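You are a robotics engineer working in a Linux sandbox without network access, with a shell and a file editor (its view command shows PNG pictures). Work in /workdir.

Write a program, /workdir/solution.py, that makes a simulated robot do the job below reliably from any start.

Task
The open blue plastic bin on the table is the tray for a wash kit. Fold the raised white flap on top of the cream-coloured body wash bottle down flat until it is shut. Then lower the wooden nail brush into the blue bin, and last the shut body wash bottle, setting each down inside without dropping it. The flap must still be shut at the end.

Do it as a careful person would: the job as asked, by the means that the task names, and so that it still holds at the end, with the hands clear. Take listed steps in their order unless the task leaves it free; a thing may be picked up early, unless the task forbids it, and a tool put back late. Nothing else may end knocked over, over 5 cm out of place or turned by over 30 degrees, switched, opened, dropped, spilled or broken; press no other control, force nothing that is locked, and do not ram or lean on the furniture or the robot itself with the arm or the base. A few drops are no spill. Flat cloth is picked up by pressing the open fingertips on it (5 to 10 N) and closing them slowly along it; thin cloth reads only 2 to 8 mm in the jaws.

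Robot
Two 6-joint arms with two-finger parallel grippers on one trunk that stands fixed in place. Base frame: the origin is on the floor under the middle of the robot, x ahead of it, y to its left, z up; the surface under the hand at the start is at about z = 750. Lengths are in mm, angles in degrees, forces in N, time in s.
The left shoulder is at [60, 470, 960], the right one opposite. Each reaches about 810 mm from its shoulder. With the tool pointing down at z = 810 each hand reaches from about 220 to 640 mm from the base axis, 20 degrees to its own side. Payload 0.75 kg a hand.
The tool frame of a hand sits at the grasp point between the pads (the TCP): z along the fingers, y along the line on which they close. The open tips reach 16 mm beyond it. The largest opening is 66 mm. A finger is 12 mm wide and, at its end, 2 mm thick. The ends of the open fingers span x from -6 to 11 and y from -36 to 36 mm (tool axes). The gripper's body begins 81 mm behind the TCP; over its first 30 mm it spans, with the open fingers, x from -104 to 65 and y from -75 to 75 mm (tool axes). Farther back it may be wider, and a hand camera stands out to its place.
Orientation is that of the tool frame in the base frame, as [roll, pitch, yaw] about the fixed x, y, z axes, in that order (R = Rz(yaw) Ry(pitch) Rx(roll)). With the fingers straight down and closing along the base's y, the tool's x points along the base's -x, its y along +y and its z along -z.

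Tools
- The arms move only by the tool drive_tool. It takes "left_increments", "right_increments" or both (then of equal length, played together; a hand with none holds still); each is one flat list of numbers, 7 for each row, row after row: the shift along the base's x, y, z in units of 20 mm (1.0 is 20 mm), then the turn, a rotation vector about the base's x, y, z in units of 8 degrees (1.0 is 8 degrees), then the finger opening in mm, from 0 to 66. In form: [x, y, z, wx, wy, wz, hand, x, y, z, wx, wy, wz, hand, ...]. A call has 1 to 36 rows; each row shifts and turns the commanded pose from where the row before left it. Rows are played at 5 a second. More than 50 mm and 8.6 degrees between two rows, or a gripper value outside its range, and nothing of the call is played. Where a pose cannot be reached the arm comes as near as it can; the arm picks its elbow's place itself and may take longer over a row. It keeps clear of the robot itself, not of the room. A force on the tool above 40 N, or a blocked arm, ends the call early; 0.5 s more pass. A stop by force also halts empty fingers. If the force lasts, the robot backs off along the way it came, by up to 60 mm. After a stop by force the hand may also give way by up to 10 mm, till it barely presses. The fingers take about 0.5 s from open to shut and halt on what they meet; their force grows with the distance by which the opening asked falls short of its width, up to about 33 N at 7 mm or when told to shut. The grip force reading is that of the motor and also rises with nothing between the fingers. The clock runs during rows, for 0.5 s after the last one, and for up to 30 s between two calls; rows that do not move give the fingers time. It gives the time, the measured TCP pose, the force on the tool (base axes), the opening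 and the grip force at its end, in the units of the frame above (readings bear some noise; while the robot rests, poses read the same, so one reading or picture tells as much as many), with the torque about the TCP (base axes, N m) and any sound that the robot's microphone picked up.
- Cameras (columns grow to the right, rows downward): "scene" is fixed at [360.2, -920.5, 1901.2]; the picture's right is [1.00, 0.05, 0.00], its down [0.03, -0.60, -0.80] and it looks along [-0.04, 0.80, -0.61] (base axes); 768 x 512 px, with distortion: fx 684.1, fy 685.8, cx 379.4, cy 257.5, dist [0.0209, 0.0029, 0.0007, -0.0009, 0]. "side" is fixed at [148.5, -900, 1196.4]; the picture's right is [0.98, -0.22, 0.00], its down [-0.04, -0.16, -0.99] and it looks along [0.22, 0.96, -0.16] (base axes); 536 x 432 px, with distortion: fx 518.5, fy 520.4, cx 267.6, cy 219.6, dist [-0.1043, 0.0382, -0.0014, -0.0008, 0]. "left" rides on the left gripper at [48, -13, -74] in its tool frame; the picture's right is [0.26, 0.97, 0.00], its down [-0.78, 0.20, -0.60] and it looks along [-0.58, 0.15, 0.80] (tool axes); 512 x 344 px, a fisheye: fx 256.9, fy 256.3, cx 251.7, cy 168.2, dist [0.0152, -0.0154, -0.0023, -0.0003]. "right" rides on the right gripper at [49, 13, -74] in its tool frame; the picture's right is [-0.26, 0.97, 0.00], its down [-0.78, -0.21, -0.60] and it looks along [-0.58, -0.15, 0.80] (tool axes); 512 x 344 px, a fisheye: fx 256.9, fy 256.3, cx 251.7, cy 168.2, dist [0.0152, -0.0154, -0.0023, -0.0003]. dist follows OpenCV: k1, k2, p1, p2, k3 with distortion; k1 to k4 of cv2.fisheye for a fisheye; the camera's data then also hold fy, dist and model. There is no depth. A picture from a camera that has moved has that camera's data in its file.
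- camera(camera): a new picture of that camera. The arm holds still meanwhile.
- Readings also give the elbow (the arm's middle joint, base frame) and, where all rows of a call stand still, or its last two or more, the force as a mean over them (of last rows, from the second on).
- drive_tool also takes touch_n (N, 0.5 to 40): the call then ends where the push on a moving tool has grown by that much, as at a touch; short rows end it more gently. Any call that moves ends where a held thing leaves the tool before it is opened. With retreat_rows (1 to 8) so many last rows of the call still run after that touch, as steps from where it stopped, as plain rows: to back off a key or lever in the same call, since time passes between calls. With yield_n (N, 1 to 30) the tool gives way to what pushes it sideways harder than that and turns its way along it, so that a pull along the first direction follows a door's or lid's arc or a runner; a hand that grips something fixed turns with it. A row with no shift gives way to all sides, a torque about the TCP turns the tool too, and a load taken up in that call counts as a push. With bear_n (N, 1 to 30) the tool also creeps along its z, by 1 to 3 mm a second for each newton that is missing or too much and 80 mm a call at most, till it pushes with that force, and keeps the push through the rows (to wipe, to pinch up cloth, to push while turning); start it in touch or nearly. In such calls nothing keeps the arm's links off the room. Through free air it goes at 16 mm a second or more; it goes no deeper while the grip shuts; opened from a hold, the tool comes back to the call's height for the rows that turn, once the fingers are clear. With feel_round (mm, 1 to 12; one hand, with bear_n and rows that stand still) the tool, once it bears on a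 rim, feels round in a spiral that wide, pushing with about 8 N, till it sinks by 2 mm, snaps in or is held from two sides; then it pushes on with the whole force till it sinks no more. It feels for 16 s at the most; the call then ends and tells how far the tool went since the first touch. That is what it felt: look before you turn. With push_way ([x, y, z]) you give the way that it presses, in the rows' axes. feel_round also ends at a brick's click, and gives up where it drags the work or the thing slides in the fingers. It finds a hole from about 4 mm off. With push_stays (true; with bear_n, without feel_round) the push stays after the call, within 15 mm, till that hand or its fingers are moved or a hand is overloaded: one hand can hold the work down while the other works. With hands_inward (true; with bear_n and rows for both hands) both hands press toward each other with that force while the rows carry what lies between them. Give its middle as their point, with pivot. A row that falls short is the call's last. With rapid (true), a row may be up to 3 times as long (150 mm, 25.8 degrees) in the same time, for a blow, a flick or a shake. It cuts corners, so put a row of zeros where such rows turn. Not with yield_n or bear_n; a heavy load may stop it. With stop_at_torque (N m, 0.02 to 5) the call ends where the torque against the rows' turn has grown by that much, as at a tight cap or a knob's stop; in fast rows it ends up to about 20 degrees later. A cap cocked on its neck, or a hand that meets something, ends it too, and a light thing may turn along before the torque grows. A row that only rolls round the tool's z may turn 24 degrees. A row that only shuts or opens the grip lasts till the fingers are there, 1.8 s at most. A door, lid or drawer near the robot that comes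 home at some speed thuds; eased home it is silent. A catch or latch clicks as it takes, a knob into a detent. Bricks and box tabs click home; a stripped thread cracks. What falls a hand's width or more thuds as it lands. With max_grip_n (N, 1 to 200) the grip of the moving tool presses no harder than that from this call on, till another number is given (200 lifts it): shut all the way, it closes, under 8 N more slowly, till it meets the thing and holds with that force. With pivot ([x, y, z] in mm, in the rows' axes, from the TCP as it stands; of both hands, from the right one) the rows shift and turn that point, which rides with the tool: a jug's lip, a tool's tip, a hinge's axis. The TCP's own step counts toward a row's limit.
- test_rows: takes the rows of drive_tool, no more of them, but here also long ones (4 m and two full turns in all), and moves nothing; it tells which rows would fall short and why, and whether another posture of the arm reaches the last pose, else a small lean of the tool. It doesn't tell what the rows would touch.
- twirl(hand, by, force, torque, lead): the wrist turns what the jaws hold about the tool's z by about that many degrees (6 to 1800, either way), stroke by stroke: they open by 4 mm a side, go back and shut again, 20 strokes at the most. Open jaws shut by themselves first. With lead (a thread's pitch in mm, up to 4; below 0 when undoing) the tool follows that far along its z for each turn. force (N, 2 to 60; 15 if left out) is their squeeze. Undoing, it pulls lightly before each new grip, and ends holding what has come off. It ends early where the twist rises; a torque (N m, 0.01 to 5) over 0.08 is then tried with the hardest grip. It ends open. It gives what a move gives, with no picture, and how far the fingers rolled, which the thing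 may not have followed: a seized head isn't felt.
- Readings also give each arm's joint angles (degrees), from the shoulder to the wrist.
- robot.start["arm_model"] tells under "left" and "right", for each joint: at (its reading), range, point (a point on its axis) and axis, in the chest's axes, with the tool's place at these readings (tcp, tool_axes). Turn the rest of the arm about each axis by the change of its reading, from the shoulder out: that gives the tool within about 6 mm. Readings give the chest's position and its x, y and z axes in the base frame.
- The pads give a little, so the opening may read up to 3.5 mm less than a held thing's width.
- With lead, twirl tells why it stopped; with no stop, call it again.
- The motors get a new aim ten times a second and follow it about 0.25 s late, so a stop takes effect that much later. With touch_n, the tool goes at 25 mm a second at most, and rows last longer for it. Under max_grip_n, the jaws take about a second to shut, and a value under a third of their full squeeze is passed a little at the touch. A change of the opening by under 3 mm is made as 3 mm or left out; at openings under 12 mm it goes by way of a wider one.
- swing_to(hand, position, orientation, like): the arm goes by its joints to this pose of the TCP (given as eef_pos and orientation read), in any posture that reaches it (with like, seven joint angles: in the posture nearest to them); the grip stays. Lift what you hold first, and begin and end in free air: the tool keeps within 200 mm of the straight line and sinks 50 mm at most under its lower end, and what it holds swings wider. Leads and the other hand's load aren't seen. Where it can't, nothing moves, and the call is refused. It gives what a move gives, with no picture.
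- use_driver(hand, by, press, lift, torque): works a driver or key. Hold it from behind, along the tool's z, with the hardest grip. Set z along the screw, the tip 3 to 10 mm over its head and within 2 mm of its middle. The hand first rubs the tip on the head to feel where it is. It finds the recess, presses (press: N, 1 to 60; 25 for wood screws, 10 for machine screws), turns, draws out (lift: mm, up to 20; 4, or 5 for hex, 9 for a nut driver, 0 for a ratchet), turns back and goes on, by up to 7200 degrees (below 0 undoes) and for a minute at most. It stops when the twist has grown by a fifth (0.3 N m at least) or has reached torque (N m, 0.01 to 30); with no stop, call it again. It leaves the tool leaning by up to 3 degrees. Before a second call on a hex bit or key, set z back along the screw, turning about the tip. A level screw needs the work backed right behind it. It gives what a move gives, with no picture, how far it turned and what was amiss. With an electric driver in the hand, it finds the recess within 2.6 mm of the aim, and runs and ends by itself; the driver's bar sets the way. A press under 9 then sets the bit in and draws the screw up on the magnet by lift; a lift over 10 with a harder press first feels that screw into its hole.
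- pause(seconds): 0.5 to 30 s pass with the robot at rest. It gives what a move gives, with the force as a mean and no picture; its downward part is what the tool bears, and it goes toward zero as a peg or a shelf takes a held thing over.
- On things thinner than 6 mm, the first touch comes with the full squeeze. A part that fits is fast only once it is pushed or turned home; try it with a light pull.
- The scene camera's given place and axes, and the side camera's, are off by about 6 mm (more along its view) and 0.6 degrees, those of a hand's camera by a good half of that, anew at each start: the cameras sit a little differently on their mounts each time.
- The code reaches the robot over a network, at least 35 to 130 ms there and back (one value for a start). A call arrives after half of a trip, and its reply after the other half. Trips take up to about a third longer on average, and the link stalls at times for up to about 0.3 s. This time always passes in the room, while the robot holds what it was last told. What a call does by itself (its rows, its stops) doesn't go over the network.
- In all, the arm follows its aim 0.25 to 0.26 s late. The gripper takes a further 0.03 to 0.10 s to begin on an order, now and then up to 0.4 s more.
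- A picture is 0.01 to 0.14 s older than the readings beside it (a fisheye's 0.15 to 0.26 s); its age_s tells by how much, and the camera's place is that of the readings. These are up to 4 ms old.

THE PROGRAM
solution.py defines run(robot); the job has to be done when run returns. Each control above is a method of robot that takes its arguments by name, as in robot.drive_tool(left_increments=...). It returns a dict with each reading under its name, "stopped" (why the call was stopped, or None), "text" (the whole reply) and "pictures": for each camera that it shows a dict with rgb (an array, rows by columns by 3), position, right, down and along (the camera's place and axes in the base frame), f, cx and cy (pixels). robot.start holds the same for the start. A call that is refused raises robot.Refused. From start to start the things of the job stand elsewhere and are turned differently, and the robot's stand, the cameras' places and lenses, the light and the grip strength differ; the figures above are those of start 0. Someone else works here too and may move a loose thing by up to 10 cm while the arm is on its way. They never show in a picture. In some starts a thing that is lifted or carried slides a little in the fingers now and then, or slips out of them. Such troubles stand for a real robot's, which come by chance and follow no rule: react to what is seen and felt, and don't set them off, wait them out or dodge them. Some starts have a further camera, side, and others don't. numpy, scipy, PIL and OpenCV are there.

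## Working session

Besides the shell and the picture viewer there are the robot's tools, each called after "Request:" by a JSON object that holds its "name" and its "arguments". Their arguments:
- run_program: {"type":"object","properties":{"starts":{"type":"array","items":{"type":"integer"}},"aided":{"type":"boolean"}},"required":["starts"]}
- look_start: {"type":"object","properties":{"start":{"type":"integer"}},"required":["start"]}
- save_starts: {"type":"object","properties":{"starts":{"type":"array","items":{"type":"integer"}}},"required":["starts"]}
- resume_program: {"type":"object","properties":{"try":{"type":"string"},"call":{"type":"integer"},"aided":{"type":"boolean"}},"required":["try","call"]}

Start 0 reads:
time: 0.0
left_eef_pos: [348.1, 476.4, 1149.2]
left_orientation: [-179.9, -0.5, -179.9]
left_wrist_force: [0.5, 0.0, -0.7]
left_torque: [0.02, -0.03, 0.0]
left_gripper_width: 66.0
left_finger_force: 0.1
left_joint angles: [-1.3, -10.9, 0.0, 84.9, 0.0, 106.6, -1.2]
left_elbow: [62.0, 470.2, 1266.0]
right_eef_pos: [396.1, -470.1, 1036.6]
right_orientation: [179.9, -0.6, 179.8]
right_wrist_force: [-0.9, -0.1, -0.6]
right_torque: [-0.03, -0.06, 0.0]
right_gripper_width: 66.0
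right_finger_force: 0.0
right_joint angles: [-0.1, -3.8, 0.0, 99.0, 0.1, 85.5, 0.1]
right_elbow: [99.1, -470.0, 1263.0]
chest position: [-0.1, -0.0, 960.0]
chest axes: [[1.0, 0.0, 0.0], [0.0, 1.0, 0.0], [0.0, 0.0, 1.0]]
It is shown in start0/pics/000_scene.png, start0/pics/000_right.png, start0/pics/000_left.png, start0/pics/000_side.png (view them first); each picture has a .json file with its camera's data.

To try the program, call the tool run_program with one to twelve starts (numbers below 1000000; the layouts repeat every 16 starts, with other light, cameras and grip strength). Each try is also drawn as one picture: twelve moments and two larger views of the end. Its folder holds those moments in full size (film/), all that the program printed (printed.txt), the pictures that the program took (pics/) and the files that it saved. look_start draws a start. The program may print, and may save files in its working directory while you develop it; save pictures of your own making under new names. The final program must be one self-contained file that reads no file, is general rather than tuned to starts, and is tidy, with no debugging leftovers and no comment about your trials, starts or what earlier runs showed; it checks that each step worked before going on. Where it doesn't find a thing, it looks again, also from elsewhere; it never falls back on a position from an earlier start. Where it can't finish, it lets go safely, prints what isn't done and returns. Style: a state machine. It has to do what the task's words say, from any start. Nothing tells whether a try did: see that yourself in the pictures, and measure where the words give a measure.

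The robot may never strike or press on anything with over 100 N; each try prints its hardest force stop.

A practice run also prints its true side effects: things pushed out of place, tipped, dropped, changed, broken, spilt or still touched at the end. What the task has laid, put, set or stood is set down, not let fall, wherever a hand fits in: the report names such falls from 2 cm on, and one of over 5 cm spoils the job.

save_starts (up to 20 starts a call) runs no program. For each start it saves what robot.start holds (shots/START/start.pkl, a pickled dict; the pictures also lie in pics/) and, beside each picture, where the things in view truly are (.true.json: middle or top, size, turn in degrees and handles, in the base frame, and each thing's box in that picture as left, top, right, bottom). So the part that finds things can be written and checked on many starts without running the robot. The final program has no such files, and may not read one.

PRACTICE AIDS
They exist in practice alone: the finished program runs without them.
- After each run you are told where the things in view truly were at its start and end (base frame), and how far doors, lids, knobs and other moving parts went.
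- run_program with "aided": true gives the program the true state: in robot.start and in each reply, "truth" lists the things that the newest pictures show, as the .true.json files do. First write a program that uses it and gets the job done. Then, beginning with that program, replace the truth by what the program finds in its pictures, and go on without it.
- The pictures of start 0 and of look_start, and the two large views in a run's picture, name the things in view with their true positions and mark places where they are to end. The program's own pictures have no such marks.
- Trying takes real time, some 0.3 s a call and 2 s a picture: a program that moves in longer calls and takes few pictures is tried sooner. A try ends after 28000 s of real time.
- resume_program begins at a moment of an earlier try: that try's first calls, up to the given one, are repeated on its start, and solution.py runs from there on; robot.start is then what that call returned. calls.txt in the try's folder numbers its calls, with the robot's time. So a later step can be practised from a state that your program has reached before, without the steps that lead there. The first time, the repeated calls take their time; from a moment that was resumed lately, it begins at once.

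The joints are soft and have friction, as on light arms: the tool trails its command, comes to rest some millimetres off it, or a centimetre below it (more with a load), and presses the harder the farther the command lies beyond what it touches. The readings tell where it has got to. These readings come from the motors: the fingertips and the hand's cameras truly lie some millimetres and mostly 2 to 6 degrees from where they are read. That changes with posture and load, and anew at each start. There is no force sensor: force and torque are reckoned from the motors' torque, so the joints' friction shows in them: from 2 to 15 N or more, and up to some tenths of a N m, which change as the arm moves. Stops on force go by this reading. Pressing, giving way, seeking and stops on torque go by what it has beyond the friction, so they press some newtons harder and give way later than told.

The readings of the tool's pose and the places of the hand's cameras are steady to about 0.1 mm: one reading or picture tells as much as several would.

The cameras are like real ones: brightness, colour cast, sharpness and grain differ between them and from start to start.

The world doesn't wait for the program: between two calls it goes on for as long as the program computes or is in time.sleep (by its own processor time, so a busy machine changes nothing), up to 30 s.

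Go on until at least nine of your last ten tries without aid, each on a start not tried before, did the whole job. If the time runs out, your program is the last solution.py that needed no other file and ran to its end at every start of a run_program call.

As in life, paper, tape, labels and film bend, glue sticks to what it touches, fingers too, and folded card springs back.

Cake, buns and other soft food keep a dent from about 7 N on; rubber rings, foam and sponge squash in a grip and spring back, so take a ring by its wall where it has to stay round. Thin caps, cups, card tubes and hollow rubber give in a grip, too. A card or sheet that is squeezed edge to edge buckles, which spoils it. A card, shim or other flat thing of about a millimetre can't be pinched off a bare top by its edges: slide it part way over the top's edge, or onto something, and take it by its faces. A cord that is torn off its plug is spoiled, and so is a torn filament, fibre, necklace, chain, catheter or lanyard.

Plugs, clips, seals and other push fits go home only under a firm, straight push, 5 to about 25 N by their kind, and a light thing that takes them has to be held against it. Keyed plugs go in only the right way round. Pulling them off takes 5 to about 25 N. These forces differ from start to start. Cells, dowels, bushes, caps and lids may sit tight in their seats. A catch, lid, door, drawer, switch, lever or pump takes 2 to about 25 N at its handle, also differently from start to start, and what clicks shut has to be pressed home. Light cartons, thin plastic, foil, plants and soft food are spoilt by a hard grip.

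```bash
cd /workdir; ls -laR . | head -50; cat start0/pics/*.json; nproc; python3 -c "import cv2, scipy, numpy; print(cv2.__version__, scipy.__version__, numpy.__version__)"; pip list 2>/dev/null
```

```text
.:
total 16
drwxr-xr-x  4 agent agent 4096 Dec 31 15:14 .
drwxr-xr-x 22 root  root  4096 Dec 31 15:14 ..
drwxr-xr-x  2 agent agent 4096 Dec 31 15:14 pics
drwxr-xr-x  3 agent agent 4096 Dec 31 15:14 start0

./pics:
total 8
drwxr-xr-x 2 agent agent 4096 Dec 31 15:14 .
drwxr-xr-x 4 agent agent 4096 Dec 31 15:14 ..

./start0:
total 12
drwxr-xr-x 3 agent agent 4096 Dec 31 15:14 .
drwxr-xr-x 4 agent agent 4096 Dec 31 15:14 ..
drwxr-xr-x 2 agent agent 4096 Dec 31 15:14 pics

./start0/pics:
total 1352
drwxr-xr-x 2 agent agent   4096 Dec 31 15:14 .
drwxr-xr-x 3 agent agent   4096 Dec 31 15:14 ..
-rw-r--r-- 1 agent agent    273 Jan  1  1970 000_left.json
-rw-r--r-- 1 agent agent 246878 Jan  1  1970 000_left.png
-rw-r--r-- 1 agent agent    275 Jan  1  1970 000_right.json
-rw-r--r-- 1 agent agent 246045 Jan  1  1970 000_right.png
-rw-r--r-- 1 agent agent    272 Jan  1  1970 000_scene.json
-rw-r--r-- 1 agent agent 514100 Jan  1  1970 000_scene.png
-rw-r--r-- 1 agent agent    277 Jan  1  1970 000_side.json
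-rw-r--r-- 1 agent agent 341963 Jan  1  1970 000_side.png
{"position": [300.4, 463.2, 1223.1], "right": [-0.2569, 0.9664, 0.0003], "down": [0.7806, 0.2074, 0.5896], "along": [0.5697, 0.1517, -0.8077], "f": 256.9, "cx": 251.7, "cy": 168.2, "fy": 256.3, "dist": [0.0152, -0.0154, -0.0023, -0.0003], "model": "fisheye", "age_s": 0.19}{"position": [348.9, -458.0, 1110.6], "right": [0.26, 0.9656, -0.0014], "down": [0.7802, -0.2091, 0.5896], "along": [0.5689, -0.1544, -0.8078], "f": 256.9, "cx": 251.7, "cy": 168.2, "fy": 256.3, "dist": [0.0152, -0.0154, -0.0023, -0.0003], "model": "fisheye", "age_s": 0.209}{"position": [360.2, -920.5, 1901.2], "right": [0.9986, 0.0529, 0.0], "down": [0.032, -0.6043, -0.7961], "along": [-0.0421, 0.795, -0.6052], "f": 684.1, "cx": 379.4, "cy": 257.5, "fy": 685.8, "dist": [0.0209, 0.0029, 0.0007, -0.0009, 0], "model": "radial", "age_s": 0.065}{"position": [148.5, -900.0, 1196.4], "right": [0.9759, -0.2184, 0.0], "down": [-0.0357, -0.1595, -0.9865], "along": [0.2155, 0.9627, -0.1635], "f": 518.5, "cx": 267.6, "cy": 219.6, "fy": 520.4, "dist": [-0.1043, 0.0382, -0.0014, -0.0008, 0], "model": "radial", "age_s": 0.069}2
4.12.0 1.16.1 2.3.5
```

View /workdir/start0/pics/000_scene.png

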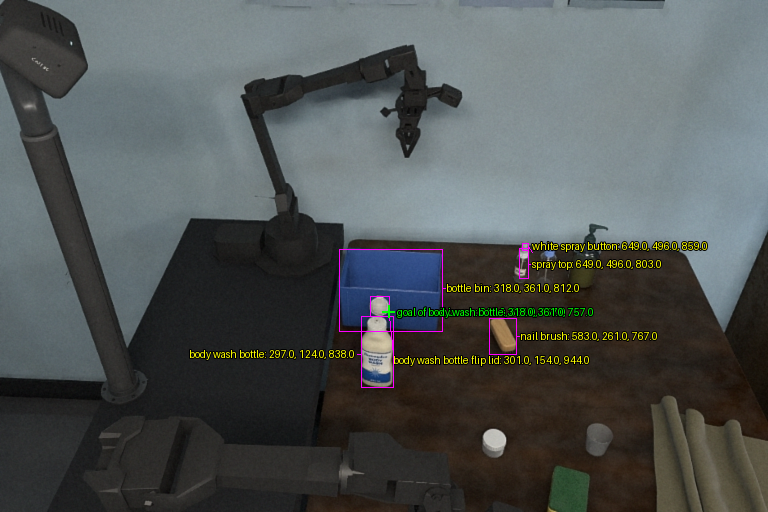

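View /workdir/start0/pics/000_right.png

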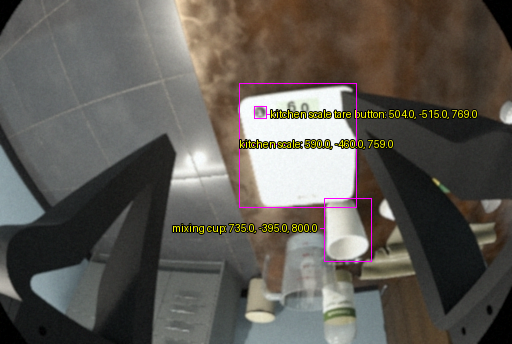

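View /workdir/start0/pics/000_left.png

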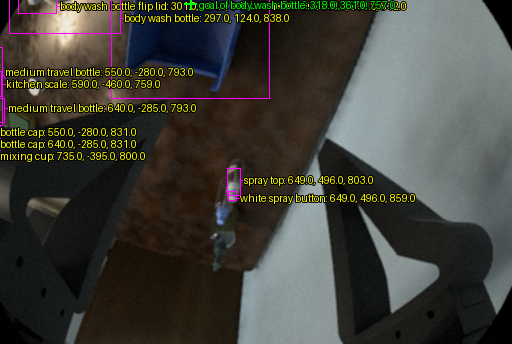

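View /workdir/start0/pics/000_side.png

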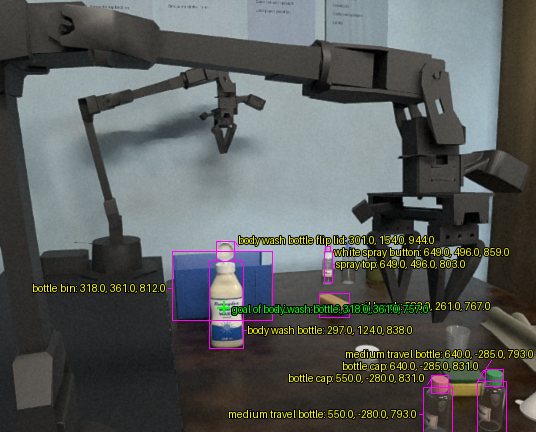

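Request:
{"name": "save_starts", "arguments": {"starts": [0,1,2,3,4,5,6,7,8,9,10,11,12,13,14,15,16,17,18,19]}}

```text
shots/0: start.pkl, pics/000_scene.true.json, pics/000_right.true.json, pics/000_left.true.json, pics/000_side.true.json
shots/1: start.pkl, pics/000_scene.true.json, pics/000_right.true.json, pics/000_left.true.json, pics/000_side.true.json
shots/2: start.pkl, pics/000_scene.true.json, pics/000_right.true.json, pics/000_left.true.json, pics/000_side.true.json
shots/3: start.pkl, pics/000_scene.true.json, pics/000_right.true.json, pics/000_left.true.json, pics/000_side.true.json
shots/4: start.pkl, pics/000_scene.true.json, pics/000_right.true.json, pics/000_left.true.json, pics/000_side.true.json
shots/5: start.pkl, pics/000_scene.true.json, pics/000_right.true.json, pics/000_left.true.json, pics/000_side.true.json
shots/6: start.pkl, pics/000_scene.true.json, pics/000_right.true.json, pics/000_left.true.json, pics/000_side.true.json
shots/7: start.pkl, pics/000_scene.true.json, pics/000_right.true.json, pics/000_left.true.json, pics/000_side.true.json
shots/8: start.pkl, pics/000_scene.true.json, pics/000_right.true.json, pics/000_left.true.json, pics/000_side.true.json
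shots/9: start.pkl, pics/000_scene.true.json, pics/000_right.true.json, pics/000_left.true.json, pics/000_side.true.json
shots/10: start.pkl, pics/000_scene.true.json, pics/000_right.true.json, pics/000_left.true.json, pics/000_side.true.json
shots/11: start.pkl, pics/000_scene.true.json, pics/000_right.true.json, pics/000_left.true.json, pics/000_side.true.json
shots/12: start.pkl, pics/000_scene.true.json, pics/000_right.true.json, pics/000_left.true.json, pics/000_side.true.json
shots/13: start.pkl, pics/000_scene.true.json, pics/000_right.true.json, pics/000_left.true.json, pics/000_side.true.json
shots/14: start.pkl, pics/000_scene.true.json, pics/000_right.true.json, pics/000_left.true.json, pics/000_side.true.json
shots/15: start.pkl, pics/000_scene.true.json, pics/000_right.true.json, pics/000_left.true.json, pics/000_side.true.json
shots/16: start.pkl, pics/000_scene.true.json, pics/000_right.true.json, pics/000_left.true.json, pics/000_side.true.json
shots/17: start.pkl, pics/000_scene.true.json, pics/000_right.true.json, pics/000_left.true.json, pics/000_side.true.json
shots/18: start.pkl, pics/000_scene.true.json, pics/000_right.true.json, pics/000_left.true.json, pics/000_side.true.json
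shots/19: start.pkl, pics/000_scene.true.json, pics/000_right.true.json, pics/000_left.true.json, pics/000_side.true.json
```

```bash
cd /workdir; ls shots/0 shots/0/pics; cat shots/0/pics/000_scene.true.json; echo; python3 -c "
import pickle
s=pickle.load(open('shots/0/start.pkl','rb'))
for k,v in s.items():
    if k=='pictures':
        for c,p in v.items(): print(c,{a:(b if a!='rgb' else b.shape) for a,b in p.items()})
    else: print(k,':',v)
"
```

```text
shots/0:
pics
start.pkl

shots/0/pics:
000_left.json
000_left.png
000_left.true.json
000_right.json
000_right.png
000_right.true.json
000_scene.json
000_scene.png
000_scene.true.json
000_side.json
000_side.png
000_side.true.json
{"time_s": 0.0, "things": [{"name": "body wash bottle flip lid", "centre": [301.0, 154.0, 944.0], "handles": [[301.0, 157.0, 965.0]], "moves": "turns", "axis": [-0.99, 0.12, 0.0], "pivot": [299.0, 143.0, 927.0], "now": 110.0, "shut_open": [0.0, 150.0], "box": [370, 296, 389, 316]}, {"name": "nail brush", "centre": [583.0, 261.0, 767.0], "size": [95.0, 36.0, 34.0], "yaw": 105.0, "tilt": 0, "foot_top_z": [750.0, 784.0], "box": [489, 318, 516, 354]}, {"name": "bottle bin", "centre": [318.0, 361.0, 812.0], "size": [150.0, 235.0, 125.0], "yaw": 88.0, "tilt": 0, "foot_top_z": [750.0, 875.0], "handles": [[432.0, 358.0, 815.0]], "box": [339, 249, 442, 331]}, {"name": "body wash bottle", "centre": [297.0, 124.0, 838.0], "size": [68.0, 42.0, 175.0], "yaw": -7.0, "tilt": 0, "foot_top_z": [750.0, 925.0], "box": [361, 316, 393, 387]}, {"name": "kitchen scale tare button", "centre": [504.0, -515.0, 769.0], "handles": [[504.0, -515.0, 771.0]], "moves": "slides", "axis": [0.0, 0.0, -1.0], "now": -0.0, "shut_open": [0.0, 2.0]}, {"name": "bottle cap", "centre": [550.0, -280.0, 831.0], "size": [24.0, 24.0,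 16.0], "yaw": -85.0, "tilt": 0, "foot_top_z": [823.0, 839.0]}, {"name": "kitchen scale", "centre": [590.0, -460.0, 759.0], "size": [170.0, 220.0, 18.0], "yaw": -90.0, "tilt": 0, "foot_top_z": [750.0, 768.0]}, {"name": "medium travel bottle", "centre": [550.0, -280.0, 793.0], "size": [36.0, 36.0, 86.0], "yaw": -85.0, "tilt": 0, "foot_top_z": [750.0, 836.0]}, {"name": "bottle cap", "centre": [640.0, -285.0, 831.0], "size": [24.0, 24.0, 16.0], "yaw": -95.0, "tilt": 0, "foot_top_z": [823.0, 839.0]}, {"name": "medium travel bottle", "centre": [640.0, -285.0, 793.0], "size": [36.0, 36.0, 86.0], "yaw": -95.0, "tilt": 0, "foot_top_z": [750.0, 836.0]}, {"name": "white spray button", "centre": [649.0, 496.0, 859.0], "handles": [[649.0, 496.0, 864.0]], "moves": "slides", "axis": [0.0, 0.0, -1.0], "now": -0.0, "shut_open": [0.0, 5.0], "box": [522, 243, 528, 250]}, {"name": "mixing cup", "centre": [735.0, -395.0, 800.0], "size": [74.0, 72.0, 100.0], "yaw": 0.0, "tilt": 0, "foot_top_z": [750.0, 850.0]}, {"name": "spray top", "centre": [649.0, 496.0, 803.0], "size": [24.0, 24.0, 93.0], "yaw": -25.0, "tilt": 0, "foot_top_z": [756.0, 850.0], "box": [519, 248, 528, 278]}]}
stopped : None
text : time: 0.0
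left_eef_pos: [348.1, 476.4, 1149.2]
left_orientation: [-179.9, -0.5, -179.9]
left_wrist_force: [0.5, 0.0, -0.7]
left_torque: [0.02, -0.03, 0.0]
left_gripper_width: 66.0
left_finger_force: 0.1
left_joint angles: [-1.3, -10.9, 0.0, 84.9, 0.0, 106.6, -1.2]
left_elbow: [62.0, 470.2, 1266.0]
right_eef_pos: [396.1, -470.1, 1036.6]
right_orientation: [179.9, -0.6, 179.8]
right_wrist_force: [-0.9, -0.1, -0.6]
right_torque: [-0.03, -0.06, 0.0]
right_gripper_width: 66.0
right_finger_force: 0.0
right_joint angles: [-0.1, -3.8, 0.0, 99.0, 0.1, 85.5, 0.1]
right_elbow: [99.1, -470.0, 1263.0]
chest position: [-0.1, -0.0, 960.0]
chest axes: [[1.0, 0.0, 0.0], [0.0, 1.0, 0.0], [0.0, 0.0, 1.0]]
time : 0.0
left_eef_pos : [348.1, 476.4, 1149.2]
left_orientation : [-179.9, -0.5, -179.9]
left_wrist_force : [0.5, 0.0, -0.7]
left_torque : [0.02, -0.03, 0.0]
left_gripper_width : 66.0
left_finger_force : 0.1
left_joint angles : [-1.3, -10.9, 0.0, 84.9, 0.0, 106.6, -1.2]
left_elbow : [62.0, 470.2, 1266.0]
right_eef_pos : [396.1, -470.1, 1036.6]
right_orientation : [179.9, -0.6, 179.8]
right_wrist_force : [-0.9, -0.1, -0.6]
right_torque : [-0.03, -0.06, 0.0]
right_gripper_width : 66.0
right_finger_force : 0.0
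right_joint angles : [-0.1, -3.8, 0.0, 99.0, 0.1, 85.5, 0.1]
right_elbow : [99.1, -470.0, 1263.0]
chest position : [-0.1, -0.0, 960.0]
chest axes : [[1.0, 0.0, 0.0], [0.0, 1.0, 0.0], [0.0, 0.0, 1.0]]
scene {'position': array([ 360.2, -920.5, 1901.2]), 'right': array([0.9986, 0.0529, 0.    ]), 'down': array([ 0.032 , -0.6043, -0.7961]), 'along': array([-0.0421,  0.795 , -0.6052]), 'f': 684.1, 'cx': 379.4, 'cy': 257.5, 'fy': 685.8, 'dist': array([ 0.0209,  0.0029,  0.0007, -0.0009,  0.    ]), 'model': 'radial', 'age_s': 0.065, 'rgb': (512, 768, 3)}
right {'position': array([ 348.9, -458. , 1110.6]), 'right': array([ 0.26  ,  0.9656, -0.0014]), 'down': array([ 0.7802, -0.2091,  0.5896]), 'along': array([ 0.5689, -0.1544, -0.8078]), 'f': 256.9, 'cx': 251.7, 'cy': 168.2, 'fy': 256.3, 'dist': array([ 0.0152, -0.0154, -0.0023, -0.0003]), 'model': 'fisheye', 'age_s': 0.209, 'rgb': (344, 512, 3)}
left {'position': array([ 300.4,  463.2, 1223.1]), 'right': array([-2.569e-01,  9.664e-01,  3.000e-04]), 'down': array([0.7806, 0.2074, 0.5896]), 'along': array([ 0.5697,  0.1517, -0.8077]), 'f': 256.9, 'cx': 251.7, 'cy': 168.2, 'fy': 256.3, 'dist': array([ 0.0152, -0.0154, -0.0023, -0.0003]), 'model': 'fisheye', 'age_s': 0.19, 'rgb': (344, 512, 3)}
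side {'position': array([ 148.5, -900. , 1196.4]), 'right': array([ 0.9759, -0.2184,  0.    ]), 'down': array([-0.0357, -0.1595, -0.9865]), 'along': array([ 0.2155,  0.9627, -0.1635]), 'f': 518.5, 'cx': 267.6, 'cy': 219.6, 'fy': 520.4, 'dist': array([-0.1043,  0.0382, -0.0014, -0.0008,  0.    ]), 'model': 'radial', 'age_s': 0.069, 'rgb': (432, 536, 3)}
arm_model : {'left': {'at': [-1.29, -10.91, 0.0, 84.9, 0.05, 106.59, -1.24], 'range': [[-175.0, 175.0], [-104.0, 70.0], [0.0, 0.0], [2.0, 178.0], [-175.0, 175.0], [-105.0, 126.0], [-175.0, 175.0]], 'point': [[60.0, 470.0, -48.1], [60.0, 470.0, 0.0], [60.0, 470.0, 0.0], [61.7, 470.0, 305.8], [253.9, 474.4, 361.0], [350.0, 476.5, 388.6], [348.9, 476.4, 283.9]], 'axis': [[0.0, 0.0, -1.0], [-0.0225, 0.9997, 0.0], [0.0, 0.0, 0.0], [-0.0225, 0.9997, 0.0], [-0.9609, -0.0217, -0.2759], [-0.0223, 0.9998, -0.0008], [0.0101, 0.001, 0.9999]], 'slides': [False, False, False, False, False, False, False], 'tcp': [348.0, 476.3, 188.9], 'tool_axes': [[-1.0, -0.0015, 0.0093], [-0.0015, 1.0, -0.001], [-0.0093, -0.001, -1.0]]}, 'right': {'at': [-0.07, -3.84, 0.0, 98.99, 0.12, 85.46, 0.1], 'range': [[-175.0, 175.0], [-104.0, 70.0], [0.0, 0.0], [2.0, 178.0], [-175.0, 175.0], [-105.0, 126.0], [-175.0, 175.0]], 'point': [[60.0, -470.0, -48.0], [60.0, -470.0, 0.0], [60.0, -470.0, 0.0], [99.3, -470.0, 303.3], [298.5, -470.3, 285.4], [398.1, -470.4, 276.4], [397.0, -470.2, 171.7]], 'axis': [[0.0, 0.0, 1.0], [0.0011, 1.0, 0.0], [0.0, 0.0, 0.0], [0.0011, 1.0, 0.0], [0.996, -0.0011, -0.0897], [0.0013, 1.0, 0.0021], [-0.0106, 0.0021, -0.9999]], 'slides': [False, False, False, False, False, False, False], 'tcp': [396.1, -470.0, 76.7], 'tool_axes': [[-0.9999, 0.0038, 0.0098], [0.0039, 1.0, 0.002], [-0.0098, 0.0021, -1.0]]}}
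```

```bash
cd /workdir; python3 -c "
import pickle,json,glob
for i in range(20):
    s=pickle.load(open(f'shots/{i}/start.pkl','rb'))
    print('==',i,list(s['pictures']),s['left_eef_pos'],s['right_eef_pos'],s['chest position'], s['pictures']['scene']['position'],s['pictures']['scene']['rgb'].shape,s['pictures']['scene']['f'])
    t=json.load(open(f'shots/{i}/pics/000_scene.true.json'))
    for th in t['things']:
        if any(k in th['name'] for k in ('wash','brush','bin')):
            print('   ',{k:v for k,v in th.items() if k not in('box','tilt','moves')})
    print('    others:',[(th['name'],th['centre']) for th in t['things'] if not any(k in th['name'] for k in ('wash','brush','bin'))])
"
python3 -c "
import cv2,numpy as np
for k in range(0,20,4):
  ims=[cv2.imread(f'/workdir/shots/{i}/pics/000_scene.png') for i in range(k,k+4)]
  ims=[cv2.resize(i,(768,512)) for i in ims]
  cv2.imwrite(f'/workdir/pics/m{k}.png',np.vstack([np.hstack(ims[:2]),np.hstack(ims[2:])]))
"
```

```text
== 0 ['scene', 'right', 'left', 'side'] [348.1, 476.4, 1149.2] [396.1, -470.1, 1036.6] [-0.1, -0.0, 960.0] [ 360.2 -920.5 1901.2] (512, 768, 3) 684.1
    {'name': 'body wash bottle flip lid', 'centre': [301.0, 154.0, 944.0], 'handles': [[301.0, 157.0, 965.0]], 'axis': [-0.99, 0.12, 0.0], 'pivot': [299.0, 143.0, 927.0], 'now': 110.0, 'shut_open': [0.0, 150.0]}
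    {'name': 'nail brush', 'centre': [583.0, 261.0, 767.0], 'size': [95.0, 36.0, 34.0], 'yaw': 105.0, 'foot_top_z': [750.0, 784.0]}
    {'name': 'bottle bin', 'centre': [318.0, 361.0, 812.0], 'size': [150.0, 235.0, 125.0], 'yaw': 88.0, 'foot_top_z': [750.0, 875.0], 'handles': [[432.0, 358.0, 815.0]]}
    {'name': 'body wash bottle', 'centre': [297.0, 124.0, 838.0], 'size': [68.0, 42.0, 175.0], 'yaw': -7.0, 'foot_top_z': [750.0, 925.0]}
    others: [('kitchen scale tare button', [504.0, -515.0, 769.0]), ('bottle cap', [550.0, -280.0, 831.0]), ('kitchen scale', [590.0, -460.0, 759.0]), ('medium travel bottle', [550.0, -280.0, 793.0]), ('bottle cap', [640.0, -285.0, 831.0]), ('medium travel bottle', [640.0, -285.0, 793.0]), ('white spray button', [649.0, 496.0, 859.0]), ('mixing cup', [735.0, -395.0, 800.0]), ('spray top', [649.0, 496.0, 803.0])]
== 1 ['scene', 'right', 'left', 'side'] [302.4, 331.1, 1131.2] [396.1, -469.3, 1036.6] [0.2, -0.1, 959.9] [1093.4  175.4 1557.1] (512, 768, 3) 528.0
    {'name': 'body wash bottle flip lid', 'centre': [326.0, 111.0, 944.0], 'handles': [[330.0, 111.0, 965.0]], 'axis': [-0.09, 1.0, 0.0], 'pivot': [315.0, 110.0, 927.0], 'now': 110.0, 'shut_open': [0.0, 150.0]}
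    {'name': 'nail brush', 'centre': [395.0, 136.0, 767.0], 'size': [95.0, 36.0, 34.0], 'yaw': 131.0, 'foot_top_z': [750.0, 784.0]}
    {'name': 'bottle bin', 'centre': [327.0, 440.0, 812.0], 'size': [150.0, 235.0, 125.0], 'yaw': 154.0, 'foot_top_z': [750.0, 875.0], 'handles': [[377.0, 543.0, 815.0]]}
    {'name': 'body wash bottle', 'centre': [296.0, 108.0, 838.0], 'size': [68.0, 42.0, 175.0], 'yaw': -85.0, 'foot_top_z': [750.0, 925.0]}
    others: [('kitchen scale tare button', [504.0, -465.0, 769.0]), ('kitchen scale', [590.0, -410.0, 759.0]), ('bottle cap', [550.0, -230.0, 831.0]), ('medium travel bottle', [550.0, -230.0, 793.0]), ('bottle cap', [640.0, -235.0, 831.0]), ('medium travel bottle', [640.0, -235.0, 793.0]), ('mixing cup', [735.0, -345.0, 800.0])]
== 2 ['scene', 'right', 'left', 'side'] [280.3, 74.6, 1070.5] [358.0, -298.2, 1072.6] [0.2, -0.1, 960.1] [ 960.4  419.6 1507.4] (512, 768, 3) 453.7
    {'name': 'body wash bottle flip lid', 'centre': [314.0, -249.0, 944.0], 'handles': [[313.0, -253.0, 965.0]], 'axis': [0.98, -0.2, 0.0], 'pivot': [316.0, -239.0, 927.0], 'now': 110.0, 'shut_open': [0.0, 150.0]}
    {'name': 'nail brush', 'centre': [503.0, -44.0, 767.0], 'size': [95.0, 36.0, 34.0], 'yaw': -96.0, 'foot_top_z': [750.0, 784.0]}
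    {'name': 'bottle bin', 'centre': [575.0, 157.0, 812.0], 'size': [150.0, 235.0, 125.0], 'yaw': -19.0, 'foot_top_z': [750.0, 875.0], 'handles': [[538.0, 49.0, 815.0]]}
    {'name': 'body wash bottle', 'centre': [320.0, -220.0, 838.0], 'size': [68.0, 42.0, 175.0], 'yaw': 168.0, 'foot_top_z': [750.0, 925.0]}
    others: [('bottle cap', [550.0, -280.0, 831.0]), ('jar lid', [540.0, -333.0, 779.0]), ('medium travel bottle', [550.0, -280.0, 793.0]), ('travel jar', [540.0, -333.0, 766.0]), ('bottle cap', [640.0, -285.0, 831.0]), ('kitchen scale tare button', [504.0, -515.0, 769.0]), ('medium travel bottle', [640.0, -285.0, 793.0]), ('kitchen scale', [590.0, -460.0, 759.0])]
== 3 ['scene', 'right', 'left', 'side'] [383.3, 308.6, 1096.3] [395.9, -470.9, 1036.9] [0.1, 0.1, 960.0] [ 955.9 -447.3 1585.1] (512, 768, 3) 684.1
    {'name': 'body wash bottle flip lid', 'centre': [357.0, 91.0, 944.0], 'handles': [[354.0, 94.0, 965.0]], 'axis': [-0.7, -0.71, 0.0], 'pivot': [364.0, 84.0, 927.0], 'now': 110.0, 'shut_open': [0.0, 150.0]}
    {'name': 'nail brush', 'centre': [520.0, 76.0, 767.0], 'size': [95.0, 36.0, 34.0], 'yaw': 172.0, 'foot_top_z': [750.0, 784.0]}
    {'name': 'bottle bin', 'centre': [462.0, 305.0, 812.0], 'size': [150.0, 235.0, 125.0], 'yaw': 172.0, 'foot_top_z': [750.0, 875.0], 'handles': [[477.0, 419.0, 815.0]]}
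    {'name': 'body wash bottle', 'centre': [378.0, 70.0, 838.0], 'size': [68.0, 42.0, 175.0], 'yaw': 45.0, 'foot_top_z': [750.0, 925.0]}
    others: [('kitchen scale tare button', [454.0, -515.0, 769.0]), ('bottle cap', [500.0, -280.0, 831.0]), ('kitchen scale', [540.0, -460.0, 759.0]), ('medium travel bottle', [500.0, -280.0, 793.0]), ('bottle cap', [590.0, -285.0, 831.0]), ('medium travel bottle', [590.0, -285.0, 793.0]), ('white spray button', [599.0, 496.0, 859.0]), ('spray hood', [599.0, 496.0, 856.0]), ('mixing cup', [685.0, -395.0, 800.0]), ('spray top', [599.0, 496.0, 803.0]), ('blue spray button', [661.0, 486.0, 874.0]), ('spray top', [661.0, 486.0, 811.0])]
== 4 ['scene', 'right', 'left', 'side'] [308.9, 282.8, 1164.2] [289.0, -29.0, 1069.5] [0.0, 0.0, 960.1] [1035.2 -358.3 1867.4] (512, 768, 3) 684.1
    {'name': 'body wash bottle flip lid', 'centre': [297.0, 58.0, 944.0], 'handles': [[296.0, 54.0, 965.0]], 'axis': [0.93, -0.36, 0.0], 'pivot': [301.0, 68.0, 927.0], 'now': 110.0, 'shut_open': [0.0, 150.0]}
    {'name': 'nail brush', 'centre': [494.0, 77.0, 767.0], 'size': [95.0, 36.0, 34.0], 'yaw': -70.0, 'foot_top_z': [750.0, 784.0]}
    {'name': 'bottle bin', 'centre': [573.0, 273.0, 812.0], 'size': [150.0, 235.0, 125.0], 'yaw': -53.0, 'foot_top_z': [750.0, 875.0], 'handles': [[481.0, 204.0, 815.0]]}
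    {'name': 'body wash bottle', 'centre': [308.0, 86.0, 838.0], 'size': [68.0, 42.0, 175.0], 'yaw': 159.0, 'foot_top_z': [750.0, 925.0]}
    others: [('jar lid', [590.0, -193.0, 779.0])]
== 5 ['scene', 'right', 'left', 'side'] [293.8, 364.2, 1165.3] [396.0, -469.2, 1036.2] [-0.1, 0.0, 960.0] [1191.5 -122.7 1552.9] (512, 768, 3) 563.9
    {'name': 'body wash bottle flip lid', 'centre': [288.0, 153.0, 944.0], 'handles': [[285.0, 156.0, 965.0]], 'axis': [-0.76, -0.65, 0.0], 'pivot': [294.0, 145.0, 927.0], 'now': 110.0, 'shut_open': [0.0, 150.0]}
    {'name': 'nail brush', 'centre': [510.0, 203.0, 767.0], 'size': [95.0, 36.0, 34.0], 'yaw': -148.0, 'foot_top_z': [750.0, 784.0]}
    {'name': 'bottle bin', 'centre': [549.0, 362.0, 812.0], 'size': [150.0, 235.0, 125.0], 'yaw': -92.0, 'foot_top_z': [750.0, 875.0], 'handles': [[435.0, 366.0, 815.0]]}
    {'name': 'body wash bottle', 'centre': [307.0, 130.0, 838.0], 'size': [68.0, 42.0, 175.0], 'yaw': 40.0, 'foot_top_z': [750.0, 925.0]}
    others: [('kitchen scale tare button', [554.0, -515.0, 769.0]), ('bottle cap', [600.0, -280.0, 831.0]), ('kitchen scale', [640.0, -460.0, 759.0]), ('medium travel bottle', [600.0, -280.0, 793.0]), ('bottle cap', [690.0, -285.0, 831.0]), ('medium travel bottle', [690.0, -285.0, 793.0])]
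== 6 ['scene', 'right', 'left', 'side'] [374.1, 403.3, 1098.2] [396.3, -470.7, 1036.6] [-0.1, 0.1, 960.1] [ 283.6 -601.7 1770.1] (512, 768, 3) 684.1
    {'name': 'body wash bottle flip lid', 'centre': [216.0, 194.0, 944.0], 'handles': [[213.0, 191.0, 965.0]], 'axis': [0.76, -0.65, 0.0], 'pivot': [222.0, 202.0, 927.0], 'now': 110.0, 'shut_open': [0.0, 150.0]}
    {'name': 'nail brush', 'centre': [392.0, 66.0, 767.0], 'size': [95.0, 36.0, 34.0], 'yaw': -44.0, 'foot_top_z': [750.0, 784.0]}
    {'name': 'bottle bin', 'centre': [327.0, 400.0, 812.0], 'size': [150.0, 235.0, 125.0], 'yaw': -54.0, 'foot_top_z': [750.0, 875.0], 'handles': [[234.0, 334.0, 815.0]]}
    {'name': 'body wash bottle', 'centre': [235.0, 217.0, 838.0], 'size': [68.0, 42.0, 175.0], 'yaw': 139.0, 'foot_top_z': [750.0, 925.0]}
    others: [('kitchen scale tare button', [504.0, -465.0, 769.0]), ('kitchen scale', [590.0, -410.0, 759.0]), ('bottle cap', [550.0, -230.0, 831.0]), ('medium travel bottle', [550.0, -230.0, 793.0]), ('white spray button', [649.0, 546.0, 859.0]), ('spray hood', [649.0, 546.0, 856.0]), ('bottle cap', [640.0, -235.0, 831.0]), ('spray top', [649.0, 546.0, 803.0]), ('medium travel bottle', [640.0, -235.0, 793.0]), ('blue spray button', [711.0, 536.0, 874.0]), ('mixing cup', [735.0, -345.0, 800.0]), ('slim spray bottle', [649.0, 546.0, 795.0])]
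== 7 ['scene', 'right', 'left', 'side'] [324.9, 398.7, 1095.6] [396.2, -469.8, 1036.7] [-0.1, -0.0, 960.0] [ 928.6  466.9 1561.7] (512, 768, 3) 537.3
    {'name': 'body wash bottle flip lid', 'centre': [242.0, 125.0, 944.0], 'handles': [[238.0, 124.0, 965.0]], 'axis': [0.23, -0.97, 0.0], 'pivot': [252.0, 127.0, 927.0], 'now': 110.0, 'shut_open': [0.0, 150.0]}
    {'name': 'nail brush', 'centre': [508.0, 26.0, 767.0], 'size': [95.0, 36.0, 34.0], 'yaw': -23.0, 'foot_top_z': [750.0, 784.0]}
    {'name': 'bottle bin', 'centre': [328.0, 359.0, 812.0], 'size': [150.0, 235.0, 125.0], 'yaw': 47.0, 'foot_top_z': [750.0, 875.0], 'handles': [[412.0, 281.0, 815.0]]}
    {'name': 'body wash bottle', 'centre': [271.0, 132.0, 838.0], 'size': [68.0, 42.0, 175.0], 'yaw': 103.0, 'foot_top_z': [750.0, 925.0]}
    others: [('kitchen scale tare button', [504.0, -515.0, 769.0]), ('bottle cap', [550.0, -280.0, 831.0]), ('kitchen scale', [590.0, -460.0, 759.0]), ('medium travel bottle', [550.0, -280.0, 793.0]), ('bottle cap', [640.0, -285.0, 831.0]), ('medium travel bottle', [640.0, -285.0, 793.0]), ('jar lid', [419.0, -150.0, 779.0]), ('white spray button', [649.0, 496.0, 859.0]), ('spray hood', [649.0, 496.0, 856.0]), ('mixing cup', [735.0, -395.0, 800.0]), ('travel jar', [419.0, -150.0, 766.0]), ('spray top', [649.0, 496.0, 803.0])]
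== 8 ['scene', 'right', 'left', 'side'] [302.5, 437.0, 1156.6] [396.2, -471.0, 1036.6] [0.0, -0.0, 960.0] [1076.7 -200.7 1597.4] (512, 768, 3) 522.2
    {'name': 'body wash bottle flip lid', 'centre': [302.0, 116.0, 944.0], 'handles': [[306.0, 115.0, 965.0]], 'axis': [0.34, 0.94, 0.0], 'pivot': [292.0, 119.0, 927.0], 'now': 110.0, 'shut_open': [0.0, 150.0]}
    {'name': 'nail brush', 'centre': [353.0, 22.0, 767.0], 'size': [95.0, 36.0, 34.0], 'yaw': 129.0, 'foot_top_z': [750.0, 784.0]}
    {'name': 'bottle bin', 'centre': [403.0, 499.0, 812.0], 'size': [150.0, 235.0, 125.0], 'yaw': -174.0, 'foot_top_z': [750.0, 875.0], 'handles': [[391.0, 613.0, 815.0]]}
    {'name': 'body wash bottle', 'centre': [274.0, 126.0, 838.0], 'size': [68.0, 42.0, 175.0], 'yaw': -110.0, 'foot_top_z': [750.0, 925.0]}
    others: [('kitchen scale tare button', [554.0, -515.0, 769.0]), ('bottle cap', [600.0, -280.0, 831.0]), ('kitchen scale', [640.0, -460.0, 759.0]), ('medium travel bottle', [600.0, -280.0, 793.0]), ('bottle cap', [690.0, -285.0, 831.0]), ('medium travel bottle', [690.0, -285.0, 793.0]), ('jar lid', [523.0, -150.0, 779.0]), ('travel jar', [523.0, -150.0, 766.0])]
== 9 ['scene', 'right', 'left', 'side'] [274.6, 92.7, 1070.9] [396.2, -469.6, 1067.7] [-0.1, 0.2, 960.0] [ 998.2 -410.7 1554.1] (512, 768, 3) 577.1
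    {'name': 'body wash bottle flip lid', 'centre': [282.0, 32.0, 944.0], 'handles': [[286.0, 33.0, 965.0]], 'axis': [-0.3, 0.95, 0.0], 'pivot': [272.0, 29.0, 927.0], 'now': 110.0, 'shut_open': [0.0, 150.0]}
    {'name': 'nail brush', 'centre': [379.0, -293.0, 767.0], 'size': [95.0, 36.0, 34.0], 'yaw': -5.0, 'foot_top_z': [750.0, 784.0]}
    {'name': 'bottle bin', 'centre': [629.0, 111.0, 812.0], 'size': [150.0, 235.0, 125.0], 'yaw': 48.0, 'foot_top_z': [750.0, 875.0], 'handles': [[713.0, 34.0, 815.0]]}
    {'name': 'body wash bottle', 'centre': [254.0, 23.0, 838.0], 'size': [68.0, 42.0, 175.0], 'yaw': -73.0, 'foot_top_z': [750.0, 925.0]}
    others: [('dosing cup', [470.0, -513.0, 774.0]), ('sponge', [333.0, -544.0, 766.0]), ('jar lid', [270.0, -423.0, 779.0]), ('bottle cap', [287.0, -508.0, 768.0]), ('bottle cap', [216.0, -619.0, 831.0]), ('travel jar', [270.0, -423.0, 766.0]), ('medium travel bottle', [249.0, -508.0, 768.0]), ('medium travel bottle', [216.0, -619.0, 793.0]), ('funnel', [301.0, -682.0, 787.0]), ('khaki cloth', [546.0, -722.0, 764.0]), ('mixing cup', [205.0, -764.0, 800.0])]
== 10 ['scene', 'right', 'left', 'side'] [287.4, 305.0, 1151.9] [396.1, -469.7, 1036.9] [-0.0, -0.1, 960.1] [  70.1 -741.  1569.7] (512, 768, 3) 580.1
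    {'name': 'body wash bottle flip lid', 'centre': [292.0, 76.0, 944.0], 'handles': [[291.0, 72.0, 965.0]], 'axis': [0.97, -0.25, 0.0], 'pivot': [295.0, 86.0, 927.0], 'now': 110.0, 'shut_open': [0.0, 150.0]}
    {'name': 'nail brush', 'centre': [512.0, 137.0, 767.0], 'size': [95.0, 36.0, 34.0], 'yaw': 127.0, 'foot_top_z': [750.0, 784.0]}
    {'name': 'bottle bin', 'centre': [368.0, 418.0, 812.0], 'size': [150.0, 235.0, 125.0], 'yaw': -45.0, 'foot_top_z': [750.0, 875.0], 'handles': [[287.0, 337.0, 815.0]]}
    {'name': 'body wash bottle', 'centre': [300.0, 105.0, 838.0], 'size': [68.0, 42.0, 175.0], 'yaw': 165.0, 'foot_top_z': [750.0, 925.0]}
    others: [('kitchen scale tare button', [554.0, -515.0, 769.0]), ('bottle cap', [600.0, -280.0, 831.0]), ('kitchen scale', [640.0, -460.0, 759.0]), ('medium travel bottle', [600.0, -280.0, 793.0]), ('bottle cap', [690.0, -285.0, 831.0]), ('medium travel bottle', [690.0, -285.0, 793.0])]
== 11 ['scene', 'right', 'left', 'side'] [383.9, 426.4, 1094.7] [396.0, -469.4, 1036.5] [-0.1, 0.0, 959.9] [ 946.5  582.4 1525.5] (512, 768, 3) 497.0
    {'name': 'body wash bottle flip lid', 'centre': [293.0, 90.0, 944.0], 'handles': [[296.0, 93.0, 965.0]], 'axis': [-0.74, 0.68, 0.0], 'pivot': [286.0, 82.0, 927.0], 'now': 110.0, 'shut_open': [0.0, 150.0]}
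    {'name': 'nail brush', 'centre': [601.0, 165.0, 767.0], 'size': [95.0, 36.0, 34.0], 'yaw': -110.0, 'foot_top_z': [750.0, 784.0]}
    {'name': 'bottle bin', 'centre': [418.0, 366.0, 812.0], 'size': [150.0, 235.0, 125.0], 'yaw': 131.0, 'foot_top_z': [750.0, 875.0], 'handles': [[505.0, 441.0, 815.0]]}
    {'name': 'body wash bottle', 'centre': [273.0, 68.0, 838.0], 'size': [68.0, 42.0, 175.0], 'yaw': -43.0, 'foot_top_z': [750.0, 925.0]}
    others: [('kitchen scale tare button', [554.0, -465.0, 769.0]), ('kitchen scale', [640.0, -410.0, 759.0]), ('bottle cap', [600.0, -230.0, 831.0]), ('medium travel bottle', [600.0, -230.0, 793.0]), ('white spray button', [699.0, 546.0, 859.0]), ('spray top', [699.0, 546.0, 803.0]), ('bottle cap', [690.0, -235.0, 831.0])]
== 12 ['scene', 'right', 'left', 'side'] [285.0, 53.6, 1070.7] [333.9, -252.2, 1095.2] [-0.0, -0.0, 959.9] [ 236.4  635.  1415.9] (512, 768, 3) 684.1
    {'name': 'body wash bottle flip lid', 'centre': [367.0, -113.0, 944.0], 'handles': [[369.0, -116.0, 965.0]], 'axis': [0.8, 0.59, 0.0], 'pivot': [361.0, -105.0, 927.0], 'now': 110.0, 'shut_open': [0.0, 150.0]}
    {'name': 'nail brush', 'centre': [553.0, -304.0, 767.0], 'size': [95.0, 36.0, 34.0], 'yaw': 163.0, 'foot_top_z': [750.0, 784.0]}
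    {'name': 'bottle bin', 'centre': [558.0, -8.0, 812.0], 'size': [150.0, 235.0, 125.0], 'yaw': 100.0, 'foot_top_z': [750.0, 875.0], 'handles': [[671.0, 12.0, 815.0]]}
    {'name': 'body wash bottle', 'centre': [349.0, -89.0, 838.0], 'size': [68.0, 42.0, 175.0], 'yaw': -144.0, 'foot_top_z': [750.0, 925.0]}
    others: [('jar lid', [352.0, -423.0, 779.0]), ('travel jar', [352.0, -423.0, 766.0]), ('bottle cap', [332.0, -587.0, 831.0])]
== 13 ['scene', 'right', 'left', 'side'] [298.6, 293.8, 1122.9] [289.5, -19.9, 1069.6] [-0.1, -0.0, 960.2] [1132.9  533.1 1736.3] (512, 768, 3) 684.1
    {'name': 'body wash bottle flip lid', 'centre': [250.0, 79.0, 944.0], 'handles': [[253.0, 81.0, 965.0]], 'axis': [-0.57, 0.82, 0.0], 'pivot': [241.0, 73.0, 927.0], 'now': 110.0, 'shut_open': [0.0, 150.0]}
    {'name': 'nail brush', 'centre': [326.0, 21.0, 767.0], 'size': [95.0, 36.0, 34.0], 'yaw': -160.0, 'foot_top_z': [750.0, 784.0]}
    {'name': 'bottle bin', 'centre': [405.0, 305.0, 812.0], 'size': [150.0, 235.0, 125.0], 'yaw': -31.0, 'foot_top_z': [750.0, 875.0], 'handles': [[345.0, 207.0, 815.0]]}
    {'name': 'body wash bottle', 'centre': [225.0, 62.0, 838.0], 'size': [68.0, 42.0, 175.0], 'yaw': -56.0, 'foot_top_z': [750.0, 925.0]}
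    others: [('jar lid', [435.0, -150.0, 779.0]), ('travel jar', [435.0, -150.0, 766.0]), ('bottle cap', [550.0, -280.0, 831.0])]
== 14 ['scene', 'right', 'left', 'side'] [330.2, 333.1, 1099.3] [396.4, -470.0, 1036.4] [0.2, 0.1, 960.1] [1064.2 -179.3 1513.6] (512, 768, 3) 576.5
    {'name': 'body wash bottle flip lid', 'centre': [276.0, 140.0, 944.0], 'handles': [[272.0, 140.0, 965.0]], 'axis': [0.02, -1.0, 0.0], 'pivot': [287.0, 141.0, 927.0], 'now': 110.0, 'shut_open': [0.0, 150.0]}
    {'name': 'nail brush', 'centre': [524.0, -30.0, 767.0], 'size': [95.0, 36.0, 34.0], 'yaw': -3.0, 'foot_top_z': [750.0, 784.0]}
    {'name': 'bottle bin', 'centre': [329.0, 328.0, 812.0], 'size': [150.0, 235.0, 125.0], 'yaw': 103.0, 'foot_top_z': [750.0, 875.0], 'handles': [[441.0, 353.0, 815.0]]}
    {'name': 'body wash bottle', 'centre': [306.0, 141.0, 838.0], 'size': [68.0, 42.0, 175.0], 'yaw': 91.0, 'foot_top_z': [750.0, 925.0]}
    others: [('kitchen scale tare button', [504.0, -515.0, 769.0]), ('bottle cap', [550.0, -280.0, 831.0]), ('kitchen scale', [590.0, -460.0, 759.0]), ('medium travel bottle', [550.0, -280.0, 793.0]), ('bottle cap', [640.0, -285.0, 831.0]), ('medium travel bottle', [640.0, -285.0, 793.0]), ('jar lid', [477.0, -150.0, 779.0]), ('mixing cup', [735.0, -395.0, 800.0]), ('white spray button', [649.0, 496.0, 859.0]), ('travel jar', [477.0, -150.0, 766.0]), ('spray top', [649.0, 496.0, 803.0])]
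== 15 ['scene', 'right', 'left', 'side'] [269.8, 365.8, 1105.7] [396.1, -470.6, 1036.4] [-0.1, 0.0, 960.1] [1187.3 -251.9 2064.5] (512, 768, 3) 684.1
    {'name': 'body wash bottle flip lid', 'centre': [273.0, 226.0, 944.0], 'handles': [[271.0, 223.0, 965.0]], 'axis': [0.75, -0.67, 0.0], 'pivot': [280.0, 233.0, 927.0], 'now': 110.0, 'shut_open': [0.0, 150.0]}
    {'name': 'nail brush', 'centre': [570.0, 41.0, 767.0], 'size': [95.0, 36.0, 34.0], 'yaw': -90.0, 'foot_top_z': [750.0, 784.0]}
    {'name': 'bottle bin', 'centre': [530.0, 438.0, 812.0], 'size': [150.0, 235.0, 125.0], 'yaw': 83.0, 'foot_top_z': [750.0, 875.0], 'handles': [[644.0, 424.0, 815.0]]}
    {'name': 'body wash bottle', 'centre': [293.0, 248.0, 838.0], 'size': [68.0, 42.0, 175.0], 'yaw': 138.0, 'foot_top_z': [750.0, 925.0]}
    others: [('kitchen scale tare button', [554.0, -515.0, 769.0]), ('bottle cap', [600.0, -280.0, 831.0]), ('kitchen scale', [640.0, -460.0, 759.0]), ('medium travel bottle', [600.0, -280.0, 793.0]), ('bottle cap', [690.0, -285.0, 831.0]), ('medium travel bottle', [690.0, -285.0, 793.0])]
== 16 ['scene', 'right', 'left', 'side'] [290.4, 360.0, 1176.9] [395.9, -470.0, 1036.7] [-0.0, -0.0, 959.8] [  193.8 -1194.9  2172.2] (512, 768, 3) 684.1
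    {'name': 'body wash bottle flip lid', 'centre': [301.0, 154.0, 944.0], 'handles': [[301.0, 157.0, 965.0]], 'axis': [-0.99, 0.12, 0.0], 'pivot': [299.0, 143.0, 927.0], 'now': 110.0, 'shut_open': [0.0, 150.0]}
    {'name': 'nail brush', 'centre': [583.0, 261.0, 767.0], 'size': [95.0, 36.0, 34.0], 'yaw': 105.0, 'foot_top_z': [750.0, 784.0]}
    {'name': 'bottle bin', 'centre': [318.0, 361.0, 812.0], 'size': [150.0, 235.0, 125.0], 'yaw': 88.0, 'foot_top_z': [750.0, 875.0], 'handles': [[432.0, 358.0, 815.0]]}
    {'name': 'body wash bottle', 'centre': [297.0, 124.0, 838.0], 'size': [68.0, 42.0, 175.0], 'yaw': -7.0, 'foot_top_z': [750.0, 925.0]}
    others: [('kitchen scale tare button', [504.0, -515.0, 769.0]), ('bottle cap', [550.0, -280.0, 831.0]), ('kitchen scale', [590.0, -460.0, 759.0]), ('medium travel bottle', [550.0, -280.0, 793.0]), ('bottle cap', [640.0, -285.0, 831.0]), ('medium travel bottle', [640.0, -285.0, 793.0]), ('mixing cup', [735.0, -395.0, 800.0])]
== 17 ['scene', 'right', 'left', 'side'] [302.2, 454.2, 1149.6] [396.0, -469.3, 1036.7] [0.1, -0.0, 960.1] [1086.5  380.7 1480.2] (512, 768, 3) 562.4
    {'name': 'body wash bottle flip lid', 'centre': [326.0, 111.0, 944.0], 'handles': [[330.0, 111.0, 965.0]], 'axis': [-0.09, 1.0, 0.0], 'pivot': [315.0, 110.0, 927.0], 'now': 110.0, 'shut_open': [0.0, 150.0]}
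    {'name': 'nail brush', 'centre': [395.0, 136.0, 767.0], 'size': [95.0, 36.0, 34.0], 'yaw': 131.0, 'foot_top_z': [750.0, 784.0]}
    {'name': 'bottle bin', 'centre': [327.0, 440.0, 812.0], 'size': [150.0, 235.0, 125.0], 'yaw': 154.0, 'foot_top_z': [750.0, 875.0], 'handles': [[377.0, 543.0, 815.0]]}
    {'name': 'body wash bottle', 'centre': [296.0, 108.0, 838.0], 'size': [68.0, 42.0, 175.0], 'yaw': -85.0, 'foot_top_z': [750.0, 925.0]}
    others: [('kitchen scale tare button', [504.0, -465.0, 769.0]), ('kitchen scale', [590.0, -410.0, 759.0]), ('bottle cap', [550.0, -230.0, 831.0]), ('medium travel bottle', [550.0, -230.0, 793.0]), ('bottle cap', [640.0, -235.0, 831.0]), ('medium travel bottle', [640.0, -235.0, 793.0]), ('mixing cup', [735.0, -345.0, 800.0])]
== 18 ['scene', 'right', 'left', 'side'] [285.4, 52.5, 1069.9] [280.3, -216.7, 1136.6] [0.0, -0.0, 960.0] [ 765.5  531.9 1579.6] (512, 768, 3) 432.7
    {'name': 'body wash bottle flip lid', 'centre': [314.0, -249.0, 944.0], 'handles': [[313.0, -253.0, 965.0]], 'axis': [0.98, -0.2, 0.0], 'pivot': [316.0, -239.0, 927.0], 'now': 110.0, 'shut_open': [0.0, 150.0]}
    {'name': 'nail brush', 'centre': [503.0, -44.0, 767.0], 'size': [95.0, 36.0, 34.0], 'yaw': -96.0, 'foot_top_z': [750.0, 784.0]}
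    {'name': 'bottle bin', 'centre': [575.0, 157.0, 812.0], 'size': [150.0, 235.0, 125.0], 'yaw': -19.0, 'foot_top_z': [750.0, 875.0], 'handles': [[538.0, 49.0, 815.0]]}
    {'name': 'body wash bottle', 'centre': [320.0, -220.0, 838.0], 'size': [68.0, 42.0, 175.0], 'yaw': 168.0, 'foot_top_z': [750.0, 925.0]}
    others: [('bottle cap', [550.0, -280.0, 831.0]), ('medium travel bottle', [550.0, -280.0, 793.0])]
== 19 ['scene', 'right', 'left', 'side'] [279.5, 218.2, 1140.2] [396.1, -471.0, 1036.9] [-0.1, -0.1, 960.0] [1048.8 -361.6 1535.2] (512, 768, 3) 596.6
    {'name': 'body wash bottle flip lid', 'centre': [357.0, 91.0, 944.0], 'handles': [[354.0, 94.0, 965.0]], 'axis': [-0.7, -0.71, 0.0], 'pivot': [364.0, 84.0, 927.0], 'now': 110.0, 'shut_open': [0.0, 150.0]}
    {'name': 'nail brush', 'centre': [520.0, 76.0, 767.0], 'size': [95.0, 36.0, 34.0], 'yaw': 172.0, 'foot_top_z': [750.0, 784.0]}
    {'name': 'bottle bin', 'centre': [462.0, 305.0, 812.0], 'size': [150.0, 235.0, 125.0], 'yaw': 172.0, 'foot_top_z': [750.0, 875.0], 'handles': [[477.0, 419.0, 815.0]]}
    {'name': 'body wash bottle', 'centre': [378.0, 70.0, 838.0], 'size': [68.0, 42.0, 175.0], 'yaw': 45.0, 'foot_top_z': [750.0, 925.0]}
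    others: [('kitchen scale tare button', [454.0, -515.0, 769.0]), ('bottle cap', [500.0, -280.0, 831.0]), ('kitchen scale', [540.0, -460.0, 759.0]), ('medium travel bottle', [500.0, -280.0, 793.0]), ('bottle cap', [590.0, -285.0, 831.0]), ('medium travel bottle', [590.0, -285.0, 793.0]), ('mixing cup', [685.0, -395.0, 800.0]), ('funnel', [695.0, -270.0, 787.0])]
```

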